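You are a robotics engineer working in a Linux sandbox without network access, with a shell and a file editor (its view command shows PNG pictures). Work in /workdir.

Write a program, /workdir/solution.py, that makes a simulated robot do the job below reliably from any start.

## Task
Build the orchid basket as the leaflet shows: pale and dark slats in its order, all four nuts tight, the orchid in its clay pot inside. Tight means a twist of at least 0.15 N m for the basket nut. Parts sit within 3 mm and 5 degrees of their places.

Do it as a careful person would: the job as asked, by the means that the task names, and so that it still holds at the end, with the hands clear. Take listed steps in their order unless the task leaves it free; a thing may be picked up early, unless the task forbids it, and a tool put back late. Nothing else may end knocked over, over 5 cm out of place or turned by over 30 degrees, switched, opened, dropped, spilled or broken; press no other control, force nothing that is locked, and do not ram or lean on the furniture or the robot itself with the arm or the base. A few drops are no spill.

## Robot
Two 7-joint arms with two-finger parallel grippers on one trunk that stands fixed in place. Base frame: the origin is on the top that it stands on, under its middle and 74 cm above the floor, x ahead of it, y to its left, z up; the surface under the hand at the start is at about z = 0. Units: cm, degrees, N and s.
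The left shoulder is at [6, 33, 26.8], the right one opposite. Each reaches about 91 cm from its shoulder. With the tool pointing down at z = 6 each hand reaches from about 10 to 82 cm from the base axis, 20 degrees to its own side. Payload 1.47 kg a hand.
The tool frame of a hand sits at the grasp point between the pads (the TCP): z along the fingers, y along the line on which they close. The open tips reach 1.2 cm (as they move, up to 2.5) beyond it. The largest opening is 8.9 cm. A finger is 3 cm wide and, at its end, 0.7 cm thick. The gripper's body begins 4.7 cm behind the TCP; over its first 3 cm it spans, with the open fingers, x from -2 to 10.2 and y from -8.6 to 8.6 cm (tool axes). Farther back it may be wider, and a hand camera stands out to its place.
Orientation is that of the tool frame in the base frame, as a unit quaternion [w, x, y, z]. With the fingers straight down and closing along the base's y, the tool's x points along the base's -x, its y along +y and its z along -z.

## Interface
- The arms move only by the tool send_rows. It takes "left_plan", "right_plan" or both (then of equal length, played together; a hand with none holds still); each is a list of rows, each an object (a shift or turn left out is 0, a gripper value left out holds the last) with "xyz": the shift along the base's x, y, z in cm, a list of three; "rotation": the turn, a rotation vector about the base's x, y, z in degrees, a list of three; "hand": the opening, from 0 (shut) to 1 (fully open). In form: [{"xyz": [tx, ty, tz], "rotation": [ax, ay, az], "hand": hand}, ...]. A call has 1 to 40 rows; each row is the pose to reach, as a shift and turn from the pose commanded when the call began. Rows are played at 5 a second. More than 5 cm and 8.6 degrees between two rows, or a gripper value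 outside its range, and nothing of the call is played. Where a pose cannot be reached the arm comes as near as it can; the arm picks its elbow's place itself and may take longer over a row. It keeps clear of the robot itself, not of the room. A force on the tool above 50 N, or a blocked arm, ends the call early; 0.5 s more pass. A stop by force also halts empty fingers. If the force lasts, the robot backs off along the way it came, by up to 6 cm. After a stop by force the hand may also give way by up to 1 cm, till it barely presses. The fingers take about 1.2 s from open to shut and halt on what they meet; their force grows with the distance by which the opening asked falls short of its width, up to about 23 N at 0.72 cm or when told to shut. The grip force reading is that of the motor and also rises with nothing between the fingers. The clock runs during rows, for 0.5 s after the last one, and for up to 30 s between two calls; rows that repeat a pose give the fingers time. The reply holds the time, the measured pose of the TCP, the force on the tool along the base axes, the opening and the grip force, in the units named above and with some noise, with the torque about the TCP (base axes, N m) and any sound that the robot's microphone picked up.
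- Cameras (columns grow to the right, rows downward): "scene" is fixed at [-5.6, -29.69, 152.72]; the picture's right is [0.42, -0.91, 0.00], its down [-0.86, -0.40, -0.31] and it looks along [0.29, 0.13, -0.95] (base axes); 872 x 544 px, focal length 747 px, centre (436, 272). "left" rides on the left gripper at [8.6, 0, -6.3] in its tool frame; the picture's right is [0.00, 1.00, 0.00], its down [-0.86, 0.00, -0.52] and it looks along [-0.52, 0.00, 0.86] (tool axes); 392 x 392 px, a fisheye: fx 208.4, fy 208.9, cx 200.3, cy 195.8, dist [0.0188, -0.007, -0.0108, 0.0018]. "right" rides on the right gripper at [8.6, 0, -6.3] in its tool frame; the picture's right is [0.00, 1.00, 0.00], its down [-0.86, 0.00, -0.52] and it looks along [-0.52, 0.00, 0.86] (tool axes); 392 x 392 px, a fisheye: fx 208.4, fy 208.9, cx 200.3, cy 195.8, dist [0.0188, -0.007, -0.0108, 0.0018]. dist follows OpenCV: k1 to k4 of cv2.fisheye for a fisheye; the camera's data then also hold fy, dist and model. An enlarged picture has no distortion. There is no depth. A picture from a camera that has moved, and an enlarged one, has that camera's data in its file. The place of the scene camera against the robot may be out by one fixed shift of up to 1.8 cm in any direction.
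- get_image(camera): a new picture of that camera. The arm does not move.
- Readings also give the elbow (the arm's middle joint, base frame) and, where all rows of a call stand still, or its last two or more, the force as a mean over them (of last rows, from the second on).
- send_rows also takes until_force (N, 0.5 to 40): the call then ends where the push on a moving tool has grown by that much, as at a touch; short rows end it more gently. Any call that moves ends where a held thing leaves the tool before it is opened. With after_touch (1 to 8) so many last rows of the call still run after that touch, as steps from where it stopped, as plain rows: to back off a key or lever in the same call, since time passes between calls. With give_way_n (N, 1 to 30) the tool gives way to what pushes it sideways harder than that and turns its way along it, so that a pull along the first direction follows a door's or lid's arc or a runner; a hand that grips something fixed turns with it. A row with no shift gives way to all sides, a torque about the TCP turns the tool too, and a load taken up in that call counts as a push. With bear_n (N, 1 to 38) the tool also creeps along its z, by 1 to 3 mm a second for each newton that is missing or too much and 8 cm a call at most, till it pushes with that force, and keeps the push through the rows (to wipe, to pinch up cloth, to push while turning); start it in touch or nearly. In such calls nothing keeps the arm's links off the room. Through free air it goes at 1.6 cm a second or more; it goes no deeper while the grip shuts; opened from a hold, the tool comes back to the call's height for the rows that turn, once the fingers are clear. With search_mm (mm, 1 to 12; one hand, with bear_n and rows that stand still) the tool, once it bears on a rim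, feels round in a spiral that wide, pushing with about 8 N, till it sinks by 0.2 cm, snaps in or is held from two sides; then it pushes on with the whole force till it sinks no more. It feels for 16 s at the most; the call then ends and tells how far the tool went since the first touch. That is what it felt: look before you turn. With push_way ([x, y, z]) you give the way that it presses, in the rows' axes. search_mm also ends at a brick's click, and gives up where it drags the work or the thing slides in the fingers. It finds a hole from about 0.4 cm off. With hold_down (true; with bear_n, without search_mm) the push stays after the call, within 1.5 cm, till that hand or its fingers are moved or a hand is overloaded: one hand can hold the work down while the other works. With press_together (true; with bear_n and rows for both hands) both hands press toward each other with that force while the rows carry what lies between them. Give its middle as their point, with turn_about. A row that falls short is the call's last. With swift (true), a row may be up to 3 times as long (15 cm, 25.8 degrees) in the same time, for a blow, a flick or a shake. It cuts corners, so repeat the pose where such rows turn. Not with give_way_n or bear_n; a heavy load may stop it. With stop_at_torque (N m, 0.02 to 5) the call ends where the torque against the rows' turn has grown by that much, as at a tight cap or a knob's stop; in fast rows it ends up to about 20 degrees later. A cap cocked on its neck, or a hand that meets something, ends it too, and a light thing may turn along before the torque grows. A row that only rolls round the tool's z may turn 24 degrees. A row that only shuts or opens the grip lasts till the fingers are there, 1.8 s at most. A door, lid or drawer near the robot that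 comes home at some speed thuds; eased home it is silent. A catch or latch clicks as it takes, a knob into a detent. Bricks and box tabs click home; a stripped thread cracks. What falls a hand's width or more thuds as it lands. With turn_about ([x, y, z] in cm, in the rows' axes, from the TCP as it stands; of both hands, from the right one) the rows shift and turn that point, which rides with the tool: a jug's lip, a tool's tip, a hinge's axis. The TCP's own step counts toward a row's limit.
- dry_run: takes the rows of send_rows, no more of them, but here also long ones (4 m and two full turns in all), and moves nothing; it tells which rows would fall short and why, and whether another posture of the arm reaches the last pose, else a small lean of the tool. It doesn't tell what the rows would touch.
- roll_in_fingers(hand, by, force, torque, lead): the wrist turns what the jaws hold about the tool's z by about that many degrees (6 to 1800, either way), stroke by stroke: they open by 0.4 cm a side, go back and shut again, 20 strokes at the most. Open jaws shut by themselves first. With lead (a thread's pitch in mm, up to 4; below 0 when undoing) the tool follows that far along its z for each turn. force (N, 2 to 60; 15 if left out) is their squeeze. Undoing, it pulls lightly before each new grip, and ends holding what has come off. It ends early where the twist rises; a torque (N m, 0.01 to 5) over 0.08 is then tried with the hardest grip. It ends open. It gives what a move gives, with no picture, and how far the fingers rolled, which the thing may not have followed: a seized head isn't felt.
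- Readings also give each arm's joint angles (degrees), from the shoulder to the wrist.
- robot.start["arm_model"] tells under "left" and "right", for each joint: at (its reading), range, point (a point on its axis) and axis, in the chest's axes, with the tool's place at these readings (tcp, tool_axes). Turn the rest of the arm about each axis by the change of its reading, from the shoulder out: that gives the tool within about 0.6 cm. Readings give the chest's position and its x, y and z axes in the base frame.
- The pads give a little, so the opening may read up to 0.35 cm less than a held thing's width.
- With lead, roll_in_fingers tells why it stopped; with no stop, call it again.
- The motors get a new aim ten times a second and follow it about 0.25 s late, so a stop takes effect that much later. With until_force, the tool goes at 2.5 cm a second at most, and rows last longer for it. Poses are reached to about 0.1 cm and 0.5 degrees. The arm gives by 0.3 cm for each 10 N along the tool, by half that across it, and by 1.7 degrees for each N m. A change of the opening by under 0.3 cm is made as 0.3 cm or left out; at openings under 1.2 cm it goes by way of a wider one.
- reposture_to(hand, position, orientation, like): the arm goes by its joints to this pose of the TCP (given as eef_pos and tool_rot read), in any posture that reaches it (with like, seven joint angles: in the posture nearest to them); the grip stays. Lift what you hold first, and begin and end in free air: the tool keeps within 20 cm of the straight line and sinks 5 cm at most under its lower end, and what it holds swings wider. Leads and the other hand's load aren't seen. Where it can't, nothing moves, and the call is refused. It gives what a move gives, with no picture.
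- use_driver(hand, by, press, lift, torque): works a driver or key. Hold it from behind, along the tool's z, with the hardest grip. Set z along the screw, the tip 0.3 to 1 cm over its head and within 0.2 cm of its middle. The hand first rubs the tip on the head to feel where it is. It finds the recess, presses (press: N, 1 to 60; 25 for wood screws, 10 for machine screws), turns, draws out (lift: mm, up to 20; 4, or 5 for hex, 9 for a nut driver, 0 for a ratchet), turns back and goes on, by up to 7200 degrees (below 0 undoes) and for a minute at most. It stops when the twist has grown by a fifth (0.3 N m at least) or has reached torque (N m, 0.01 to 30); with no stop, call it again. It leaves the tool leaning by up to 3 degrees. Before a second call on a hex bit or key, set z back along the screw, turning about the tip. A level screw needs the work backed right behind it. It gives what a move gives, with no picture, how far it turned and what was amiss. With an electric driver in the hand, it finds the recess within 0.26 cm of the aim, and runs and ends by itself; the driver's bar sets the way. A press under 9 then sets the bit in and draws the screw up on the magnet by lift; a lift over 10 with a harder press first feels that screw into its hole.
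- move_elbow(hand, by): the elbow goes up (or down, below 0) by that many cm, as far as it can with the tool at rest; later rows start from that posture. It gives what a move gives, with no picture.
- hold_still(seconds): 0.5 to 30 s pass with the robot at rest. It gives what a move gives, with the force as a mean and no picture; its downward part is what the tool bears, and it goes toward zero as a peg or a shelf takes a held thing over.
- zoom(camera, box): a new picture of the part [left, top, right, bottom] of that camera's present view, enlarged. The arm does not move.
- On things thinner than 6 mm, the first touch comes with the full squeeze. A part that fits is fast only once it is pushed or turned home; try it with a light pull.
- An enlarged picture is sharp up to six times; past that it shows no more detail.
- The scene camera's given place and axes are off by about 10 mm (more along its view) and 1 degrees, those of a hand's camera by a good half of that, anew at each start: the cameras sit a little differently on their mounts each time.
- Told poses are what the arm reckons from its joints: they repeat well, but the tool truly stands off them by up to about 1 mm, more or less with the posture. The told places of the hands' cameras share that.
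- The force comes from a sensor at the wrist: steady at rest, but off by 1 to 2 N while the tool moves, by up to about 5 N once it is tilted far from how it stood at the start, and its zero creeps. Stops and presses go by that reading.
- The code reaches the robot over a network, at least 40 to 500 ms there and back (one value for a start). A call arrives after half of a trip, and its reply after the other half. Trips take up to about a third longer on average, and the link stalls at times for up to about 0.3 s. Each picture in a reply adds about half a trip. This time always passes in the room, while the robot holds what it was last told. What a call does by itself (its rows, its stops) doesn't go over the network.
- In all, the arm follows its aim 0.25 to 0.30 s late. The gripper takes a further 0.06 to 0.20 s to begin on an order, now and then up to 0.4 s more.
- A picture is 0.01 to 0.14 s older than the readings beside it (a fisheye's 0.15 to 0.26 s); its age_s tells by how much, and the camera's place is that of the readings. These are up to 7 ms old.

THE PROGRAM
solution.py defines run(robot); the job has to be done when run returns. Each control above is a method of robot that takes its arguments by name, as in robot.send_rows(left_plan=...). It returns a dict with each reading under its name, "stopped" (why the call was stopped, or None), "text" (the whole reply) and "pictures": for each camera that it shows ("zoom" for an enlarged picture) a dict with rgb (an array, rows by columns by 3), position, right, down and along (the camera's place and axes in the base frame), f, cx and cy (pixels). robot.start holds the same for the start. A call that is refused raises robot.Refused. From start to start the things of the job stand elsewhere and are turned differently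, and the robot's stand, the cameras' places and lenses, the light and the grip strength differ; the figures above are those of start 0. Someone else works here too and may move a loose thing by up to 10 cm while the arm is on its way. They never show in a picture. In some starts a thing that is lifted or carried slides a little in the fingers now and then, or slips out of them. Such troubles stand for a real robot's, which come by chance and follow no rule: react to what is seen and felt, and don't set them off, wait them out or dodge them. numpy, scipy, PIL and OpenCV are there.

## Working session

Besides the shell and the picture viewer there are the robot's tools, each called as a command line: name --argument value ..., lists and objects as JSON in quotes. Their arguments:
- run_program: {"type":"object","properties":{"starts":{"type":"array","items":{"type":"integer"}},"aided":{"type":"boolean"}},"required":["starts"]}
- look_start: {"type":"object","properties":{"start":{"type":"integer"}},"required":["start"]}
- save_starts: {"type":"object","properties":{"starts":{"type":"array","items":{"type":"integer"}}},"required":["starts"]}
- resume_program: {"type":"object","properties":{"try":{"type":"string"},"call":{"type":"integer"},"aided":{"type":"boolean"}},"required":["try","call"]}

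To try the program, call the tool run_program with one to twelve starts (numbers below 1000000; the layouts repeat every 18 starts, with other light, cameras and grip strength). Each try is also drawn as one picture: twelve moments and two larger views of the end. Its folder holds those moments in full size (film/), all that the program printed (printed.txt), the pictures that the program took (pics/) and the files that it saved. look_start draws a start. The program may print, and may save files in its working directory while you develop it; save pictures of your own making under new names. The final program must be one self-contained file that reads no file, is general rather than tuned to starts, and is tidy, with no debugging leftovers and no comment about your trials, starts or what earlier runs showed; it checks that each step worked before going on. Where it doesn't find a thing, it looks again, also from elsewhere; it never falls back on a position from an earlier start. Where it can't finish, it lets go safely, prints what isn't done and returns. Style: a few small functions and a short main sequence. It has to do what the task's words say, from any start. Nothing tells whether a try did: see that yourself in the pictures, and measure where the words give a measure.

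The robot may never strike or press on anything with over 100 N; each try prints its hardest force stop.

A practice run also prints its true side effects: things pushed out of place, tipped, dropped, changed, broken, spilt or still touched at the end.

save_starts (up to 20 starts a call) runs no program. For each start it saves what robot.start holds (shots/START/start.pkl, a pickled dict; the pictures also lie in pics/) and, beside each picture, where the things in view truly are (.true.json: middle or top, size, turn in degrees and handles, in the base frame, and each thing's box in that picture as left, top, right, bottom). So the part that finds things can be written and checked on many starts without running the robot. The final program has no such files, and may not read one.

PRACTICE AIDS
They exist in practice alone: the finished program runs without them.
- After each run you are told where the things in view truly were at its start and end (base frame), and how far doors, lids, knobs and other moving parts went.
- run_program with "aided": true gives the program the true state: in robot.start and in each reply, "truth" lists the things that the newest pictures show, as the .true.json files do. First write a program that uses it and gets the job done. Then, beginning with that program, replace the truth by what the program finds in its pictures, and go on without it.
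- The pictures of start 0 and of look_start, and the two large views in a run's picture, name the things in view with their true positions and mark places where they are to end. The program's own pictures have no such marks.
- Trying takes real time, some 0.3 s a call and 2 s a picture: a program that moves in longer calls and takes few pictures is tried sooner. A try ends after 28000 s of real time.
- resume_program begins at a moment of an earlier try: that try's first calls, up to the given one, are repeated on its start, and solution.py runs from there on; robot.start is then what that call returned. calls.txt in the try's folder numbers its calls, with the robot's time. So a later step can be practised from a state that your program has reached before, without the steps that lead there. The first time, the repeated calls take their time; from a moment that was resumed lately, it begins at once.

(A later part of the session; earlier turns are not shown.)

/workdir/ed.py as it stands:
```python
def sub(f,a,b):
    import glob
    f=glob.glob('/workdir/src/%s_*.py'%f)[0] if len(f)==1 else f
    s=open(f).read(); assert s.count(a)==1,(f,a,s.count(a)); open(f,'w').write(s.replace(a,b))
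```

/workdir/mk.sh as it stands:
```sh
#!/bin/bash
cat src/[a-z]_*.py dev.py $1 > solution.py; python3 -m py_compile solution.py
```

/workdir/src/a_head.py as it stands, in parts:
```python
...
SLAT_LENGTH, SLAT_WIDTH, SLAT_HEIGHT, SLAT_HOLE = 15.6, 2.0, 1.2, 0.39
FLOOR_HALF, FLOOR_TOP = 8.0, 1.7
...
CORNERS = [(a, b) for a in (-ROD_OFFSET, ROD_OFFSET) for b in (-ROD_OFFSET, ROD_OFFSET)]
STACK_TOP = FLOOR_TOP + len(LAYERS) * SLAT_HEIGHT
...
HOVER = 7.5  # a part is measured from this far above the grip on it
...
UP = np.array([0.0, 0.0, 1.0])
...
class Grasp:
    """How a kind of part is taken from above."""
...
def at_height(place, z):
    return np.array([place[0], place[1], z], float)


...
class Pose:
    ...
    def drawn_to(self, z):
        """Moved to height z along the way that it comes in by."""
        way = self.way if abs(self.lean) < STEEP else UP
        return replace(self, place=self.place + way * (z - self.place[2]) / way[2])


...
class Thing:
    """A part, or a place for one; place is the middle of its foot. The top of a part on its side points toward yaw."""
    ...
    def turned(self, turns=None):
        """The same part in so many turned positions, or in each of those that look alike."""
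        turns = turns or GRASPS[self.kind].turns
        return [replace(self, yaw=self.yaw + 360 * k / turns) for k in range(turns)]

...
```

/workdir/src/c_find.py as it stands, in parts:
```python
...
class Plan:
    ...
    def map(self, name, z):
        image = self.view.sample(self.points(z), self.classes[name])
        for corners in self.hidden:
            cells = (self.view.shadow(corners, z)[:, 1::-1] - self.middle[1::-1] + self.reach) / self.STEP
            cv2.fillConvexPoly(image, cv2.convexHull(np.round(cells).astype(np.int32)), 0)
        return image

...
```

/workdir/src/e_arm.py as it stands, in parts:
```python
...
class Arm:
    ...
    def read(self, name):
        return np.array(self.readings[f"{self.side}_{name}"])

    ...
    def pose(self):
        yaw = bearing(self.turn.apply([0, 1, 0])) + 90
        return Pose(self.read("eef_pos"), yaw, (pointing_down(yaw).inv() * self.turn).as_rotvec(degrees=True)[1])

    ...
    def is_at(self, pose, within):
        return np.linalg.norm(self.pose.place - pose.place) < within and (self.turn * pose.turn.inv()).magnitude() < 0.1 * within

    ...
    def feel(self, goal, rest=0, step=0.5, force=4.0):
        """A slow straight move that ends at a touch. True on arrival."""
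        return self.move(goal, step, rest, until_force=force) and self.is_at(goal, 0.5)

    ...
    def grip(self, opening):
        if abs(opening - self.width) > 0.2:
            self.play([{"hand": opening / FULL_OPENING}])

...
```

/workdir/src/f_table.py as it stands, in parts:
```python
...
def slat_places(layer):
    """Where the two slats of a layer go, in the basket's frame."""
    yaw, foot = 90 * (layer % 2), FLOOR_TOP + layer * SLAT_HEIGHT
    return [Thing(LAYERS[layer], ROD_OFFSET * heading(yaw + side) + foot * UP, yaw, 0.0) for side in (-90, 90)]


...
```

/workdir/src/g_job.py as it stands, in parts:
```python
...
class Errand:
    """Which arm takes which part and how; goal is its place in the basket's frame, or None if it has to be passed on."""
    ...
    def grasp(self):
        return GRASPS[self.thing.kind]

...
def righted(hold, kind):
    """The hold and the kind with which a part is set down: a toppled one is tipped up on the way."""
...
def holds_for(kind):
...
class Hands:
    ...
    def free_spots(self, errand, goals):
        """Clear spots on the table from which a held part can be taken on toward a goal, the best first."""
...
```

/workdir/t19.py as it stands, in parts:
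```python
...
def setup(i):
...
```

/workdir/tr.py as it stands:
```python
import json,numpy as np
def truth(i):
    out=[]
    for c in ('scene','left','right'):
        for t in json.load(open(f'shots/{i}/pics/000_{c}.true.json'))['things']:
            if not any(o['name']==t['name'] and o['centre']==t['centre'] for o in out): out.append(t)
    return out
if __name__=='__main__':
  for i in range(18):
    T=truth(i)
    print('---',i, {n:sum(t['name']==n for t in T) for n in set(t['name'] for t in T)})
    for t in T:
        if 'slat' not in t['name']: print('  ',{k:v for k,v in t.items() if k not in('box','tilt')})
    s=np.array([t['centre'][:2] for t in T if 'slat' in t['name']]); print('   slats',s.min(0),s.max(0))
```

View /workdir/v.png

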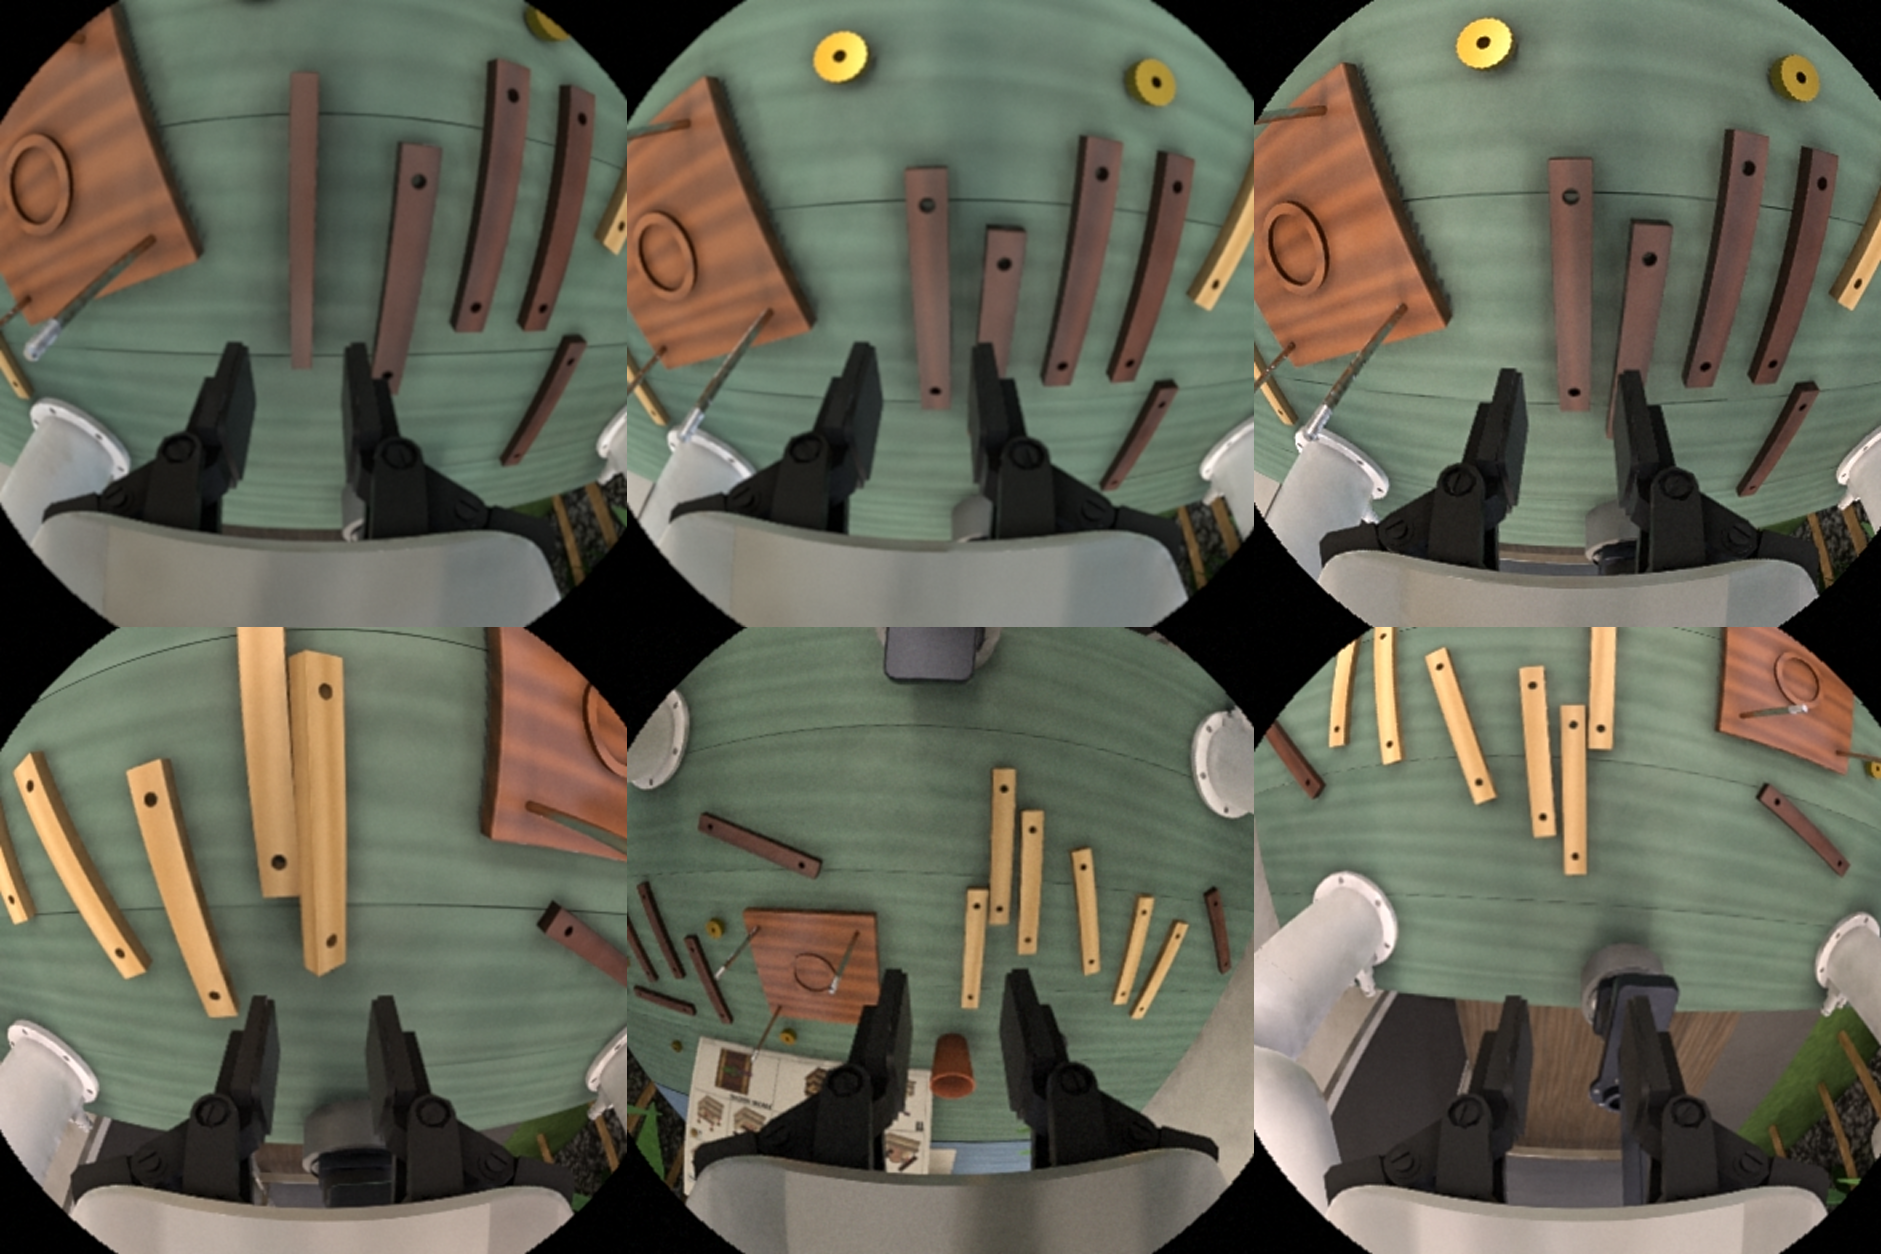

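```bash
cd /workdir && cat ed.py t19.py t17.py; cut -c1-900 runs/023_start42/notes.txt | head -2; grep -h "survey {" runs/02[0-3]_*/notes.txt | cut -c1-90 | sed 's/.*survey//' | sort | cut -c1-60 | uniq -c
```

```text
def sub(f,a,b):
    import glob
    f=glob.glob('/workdir/src/%s_*.py'%f)[0] if len(f)==1 else f
    s=open(f).read(); assert s.count(a)==1,(f,a,s.count(a)); open(f,'w').write(s.replace(a,b))
import sys; sys.argv=sys.argv[:1]
exec(open('t17.py').read())
def setup(i):
    h=Hands(FR(i)); T=h.table; W=truth(i); T.sides=[-38,84] if i in(7,17) else [-66,57.5] if i==12 else [-74.5,49]; h.arms[0].wall=T.sides[1]-1
    for t in W:
        c=np.array(t['centre']); n=t['name']
        if 'floor' in n: T.basket=Thing('basket',at_height(c,0),t['yaw'])
        elif n=='orchid': T.things.append(Thing('orchid',at_height(c-1.5*heading(t['yaw']+180),.5),t['yaw']+180))
        elif 'pot' in n: T.things.append(Thing('pot',at_height(c,0)))
        else: T.things.append(Thing(n.split()[0],at_height(c,0),t['yaw']))
    return h
if __name__=='__main__':
  for i,P in((15,(29.6,-22.7)),(16,(40.3,1.2))):
    h=setup(i); T=h.table; s=min(T.things,key=lambda t:gap(t.place,P)); print(i,T.basket,s,T.basket.local(s.place))
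    for stack in(2.9,5.3,7.7,10.1):
        T.stack=stack
        for alone in(0,1):
            ob=T.obstacles([s]+([t for t in T.things if t.kind in LAYERS] if alone else []))
            r=[(round(float(clearance(t.hand(o),3.3,ob)),2),float(round(o.place[0],1)),o.lean,[round(float(T.effort(a,t.hand(o),'pale',ob)),1) for a in h.arms]) for t in s.turned() for o in holds_for('pale')]
            print(stack,alone,sorted(r,key=lambda x:-x[0])[:4])
# offline planner test on the true layouts
from ld import *
from tr import truth
import pickle,sys
g=lib(); globals().update(g)
class FR:
    def __init__(s,i): s.start=pickle.load(open(f'shots/{i}/start.pkl','rb')); s.start['pictures']={}
def check(a,p,travel):
    out=[]
    for q in (p,p.drawn_to(travel)):
        j=a.posture(q); P,ax,tcp,_=a.links(j)
        out.append((j[3],P[3][1]+max(8*ax[3][1],0)+5-a.wall if a.side=='left' else -9,np.linalg.norm(tcp-q.place),abs(j[2]),abs(j[6]),j[5]))
    o=np.max(out,0); return o if o[0]>181 or o[1]>1 or o[2]>.3 or o[3]>25 or o[4]>160 else None
for i in map(int,sys.argv[1:]):
    h=Hands(FR(i)); T=h.table; W=truth(i); T.sides=[-38,84] if i in(7,17) else [-66,57.5] if i==12 else [-74.5,49]; h.arms[0].wall=T.sides[1]-1
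    for t in W:
        c=np.array(t['centre']); n=t['name']
        if 'floor' in n: T.basket=Thing('basket',at_height(c,0),t['yaw'])
        elif n=='orchid': T.things.append(Thing('orchid',at_height(c-1.5*heading(t['yaw']+180),.5),t['yaw']+180))
        elif 'pot' in n: T.things.append(Thing('pot',at_height(c,0)))
        else: T.things.append(Thing(n.split()[0],at_height(c,0),t['yaw']))
    seq=[Thing('pot',FLOOR_TOP*UP,0.,0.).turned()]
    for k in range(7):
        for side in(-90,90): yaw=90*(k%2); seq.append(Thing(LAYERS[k],6*heading(yaw+side)+(FLOOR_TOP+1.2*k)*UP,yaw,0.).turned())
    for c in CORNERS: seq.append(Thing('nut',at_height(c,STACK_TOP),0,0.).turned())
    seq.append([Thing('orchid',2.2*UP,y,5.*(heading(T.basket.yaw+y)[1]<0)) for y in(0,180)])
    line=[]
    for goals in seq:
        kind=goals[0].kind; T.laid=[s for k in range(7) for s in slat_places(k)][:max(seq.index(goals)-1,0)]
        if kind=='nut':
            c=min(h.delivery(a,Pose(3*UP,0),'nut',goals,T.obstacles([T.basket]))[0] for a in h.arms); line.append('n%.0f'%c); continue
        if not T.parts(kind): line.append('-'); continue
        for _ in range(2):
            e=h.plan(T.parts(kind),goals)
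            if e is None: line.append('NONE '+kind+str([t.place[:2] for t in T.parts(kind)])); break
            s=e.arm.side[0]+'%.0f'%(e.cost-20*(1-T.urgency(e.thing)))+('/%.0f,%.0f'%(e.hold.place[0],e.hold.lean) if e.hold.lean else '')
            bad=check(e.arm,e.thing.hand(e.hold),e.grasp.travel)
            if bad is not None: s+=' PICK%s%s'%(e.thing.place[:2].round(),bad.round())
            T.things=[t for t in T.things if gap(t.place,e.thing.place)>1]
            if e.goal is not None:
                bad=check(e.arm,h.pose_for(e),e.grasp.travel); line.append(s+('' if bad is None else ' GOAL%s'%bad.round())+(' flip' if e.goal.score else '')); break
            try: T.things.append(next(h.free_spots(e,goals))); line.append(s+'>')
            except StopIteration: line.append(s+' NOSPOT'); break
    print(i,' '.join(line),flush=True)
  87 #28 survey {'pale': 8, 'dark': 6, 'nut': 6, 'pot': 1, 'orchid': 1} sides [-75.05  48.63] leaflet [ 53.51 -37.13] [55.04 -0.88] basket (array([ 36.29, -12.88]), 0.0) [('nut', array([40.31, 30.7 ]), 0.0), ('nut', array([38.06, 30.7 ]), 0.0), ('orchid', array([48.56, 17.7 ]), 97.0), ('pot', array([48.29,  4.2 ]), 0.0), ('nut', array([ 48.54, -19.88]), 0.0), ('nut', array([ 30.8, -26.3]), 0.0), ('nut', array([ 58.22, -48.6 ]), 0.0), ('nut', array([ 45.35, -58.68]), 0.0)]
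  96 #31    basket [ 35.99 -13.08] 0.00 0.44
      1  {'pale': 10, 'dark': 7, 'nut': 4, 'pot': 1, 'orchid': 1} si
     16  {'pale': 8, 'dark': 6, 'nut': 4, 'pot': 1, 'orchid': 1} sid
      1  {'pale': 8, 'dark': 6, 'nut': 5, 'pot': 1, 'orchid': 1} sid
      1  {'pale': 8, 'dark': 6, 'nut': 6, 'pot': 1, 'orchid': 1} sid
      5  {'pale': 8, 'dark': 7, 'nut': 4, 'pot': 1, 'orchid': 1} sid
      2  {'pale': 8, 'dark': 7, 'nut': 5, 'pot': 1, 'orchid': 1} sid
      2  {'pale': 8, 'dark': 7, 'nut': 7, 'pot': 1, 'orchid': 1} sid
      1  {'pale': 8, 'dark': 8, 'nut': 4, 'pot': 1, 'orchid': 1} sid
      2  {'pale': 9, 'dark': 6, 'nut': 4, 'pot': 1, 'orchid': 1} sid
      1  {'pale': 9, 'dark': 6, 'nut': 5, 'pot': 1, 'orchid': 1} sid
      1  {'pale': 9, 'dark': 6, 'nut': 6, 'pot': 1, 'orchid': 1} sid
      1  {'pale': 9, 'dark': 6, 'nut': 7, 'pot': 1, 'orchid': 1} sid
      1  {'pale': 9, 'dark': 7, 'nut': 4, 'pot': 1, 'orchid': 1} sid
```

```bash
cd /workdir && cp -r src src_old5 && python3 - <<'E'
from ed import sub
sub('a','SLAT_GRASP = Grasp(SLAT_WIDTH, 3.3,','SLAT_GRASP = Grasp(SLAT_WIDTH, 2.9,')
sub('g','''        if arm.settle(pose.drawn_to(pose.place[2] + HOVER - 1)) and arm.feel(pose):
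            arm.grip(grasp.squeeze)
''','''        if arm.settle(pose.drawn_to(pose.place[2] + HOVER - 1)) and arm.land(pose):
            arm.grip(grasp.squeeze)
''')
sub('e','''    def settle(self, goal):
''','''    def land(self, goal):
        """Comes down round a part, the last bit gently: a finger's shoulder may come to rest on its neighbour."""
        if self.feel(goal.drawn_to(goal.place[2] + 0.9)):
            self.feel(goal, step=0.2)
        return self.is_at(goal, 0.5)

    def settle(self, goal):
''')
sub('h','''pose.place[2] + HOVER)) and arm.feel(pose):''','''pose.place[2] + HOVER)) and arm.land(pose):''')
E
cat > t32.py <<'E'
import sys; S=list(map(int,sys.argv[1:]))
exec(open('t19.py').read().split("if __name__")[0])
import time
for i in S:
    h=setup(i); T=h.table; out=[]
    for kind,goals in(('nut on its side',Thing('nut',at_height(CORNERS[0],STACK_TOP),0,0.).turned()),('pot on its side',Thing('pot',FLOOR_TOP*UP,0.,0.).turned())):
        if kind[0]=='n': keep=T.things; T.things=[t for t in T.things if t.kind=='orchid']; T.laid=[s for k in range(7) for s in slat_places(k)]
        else: T.things=[t for t in keep if t.kind!='pot']; T.laid=[]
        for a in h.arms:
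            r=[]
            for hold in holds_for(kind):
                t0=time.time(); hh,k=righted(hold,kind); e=Errand(0,a,Thing(k,np.zeros(3)),hh)
                s=next(h.free_spots(e,goals),None); r.append('%.0f:%s(%.0fs)'%(hh.lean,'ok' if s else 'NONE',time.time()-t0))
            out.append(kind[:3]+' '+a.side[0]+' '+' '.join(r))
    print(i,' | '.join(out),flush=True)
E
(timeout 500 python3 t32.py 0 4 6 7 > o1.txt &  timeout 500 python3 t32.py 12 13 15 17 > o2.txt; wait); cat o1.txt o2.txt
```

```text
0 nut l 64:ok(0s) | nut r 64:ok(0s) | pot l 80:ok(1s) 65:ok(0s) 50:ok(0s) -45:ok(0s) | pot r 80:ok(0s) 65:ok(0s) 50:ok(0s) -45:ok(0s)
4 nut l 64:ok(0s) | nut r 64:ok(0s) | pot l 80:ok(0s) 65:ok(0s) 50:ok(0s) -45:ok(0s) | pot r 80:ok(0s) 65:ok(0s) 50:ok(0s) -45:ok(0s)
6 nut l 64:ok(0s) | nut r 64:ok(0s) | pot l 80:ok(0s) 65:ok(0s) 50:ok(0s) -45:ok(0s) | pot r 80:ok(0s) 65:ok(0s) 50:ok(0s) -45:ok(0s)
7 nut l 64:ok(0s) | nut r 64:ok(0s) | pot l 80:ok(0s) 65:ok(0s) 50:ok(0s) -45:ok(0s) | pot r 80:ok(0s) 65:ok(0s) 50:ok(0s) -45:ok(0s)
12 nut l 64:ok(0s) | nut r 64:ok(0s) | pot l 80:ok(0s) 65:ok(0s) 50:ok(0s) -45:ok(0s) | pot r 80:ok(0s) 65:ok(0s) 50:ok(0s) -45:ok(0s)
13 nut l 64:ok(0s) | nut r 64:ok(0s) | pot l 80:ok(0s) 65:ok(0s) 50:ok(0s) -45:ok(0s) | pot r 80:ok(0s) 65:ok(0s) 50:ok(0s) -45:ok(0s)
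15 nut l 64:ok(0s) | nut r 64:ok(0s) | pot l 80:NONE(2s) 65:ok(0s) 50:ok(0s) -45:ok(0s) | pot r 80:ok(0s) 65:ok(0s) 50:ok(0s) -45:ok(0s)
17 nut l 64:ok(0s) | nut r 64:ok(0s) | pot l 80:ok(0s) 65:ok(0s) 50:ok(0s) -45:ok(0s) | pot r 80:ok(0s) 65:ok(0s) 50:ok(0s) -45:ok(0s)
```

```bash
cd /workdir && ./mk.sh
```

```text
(no output)
```

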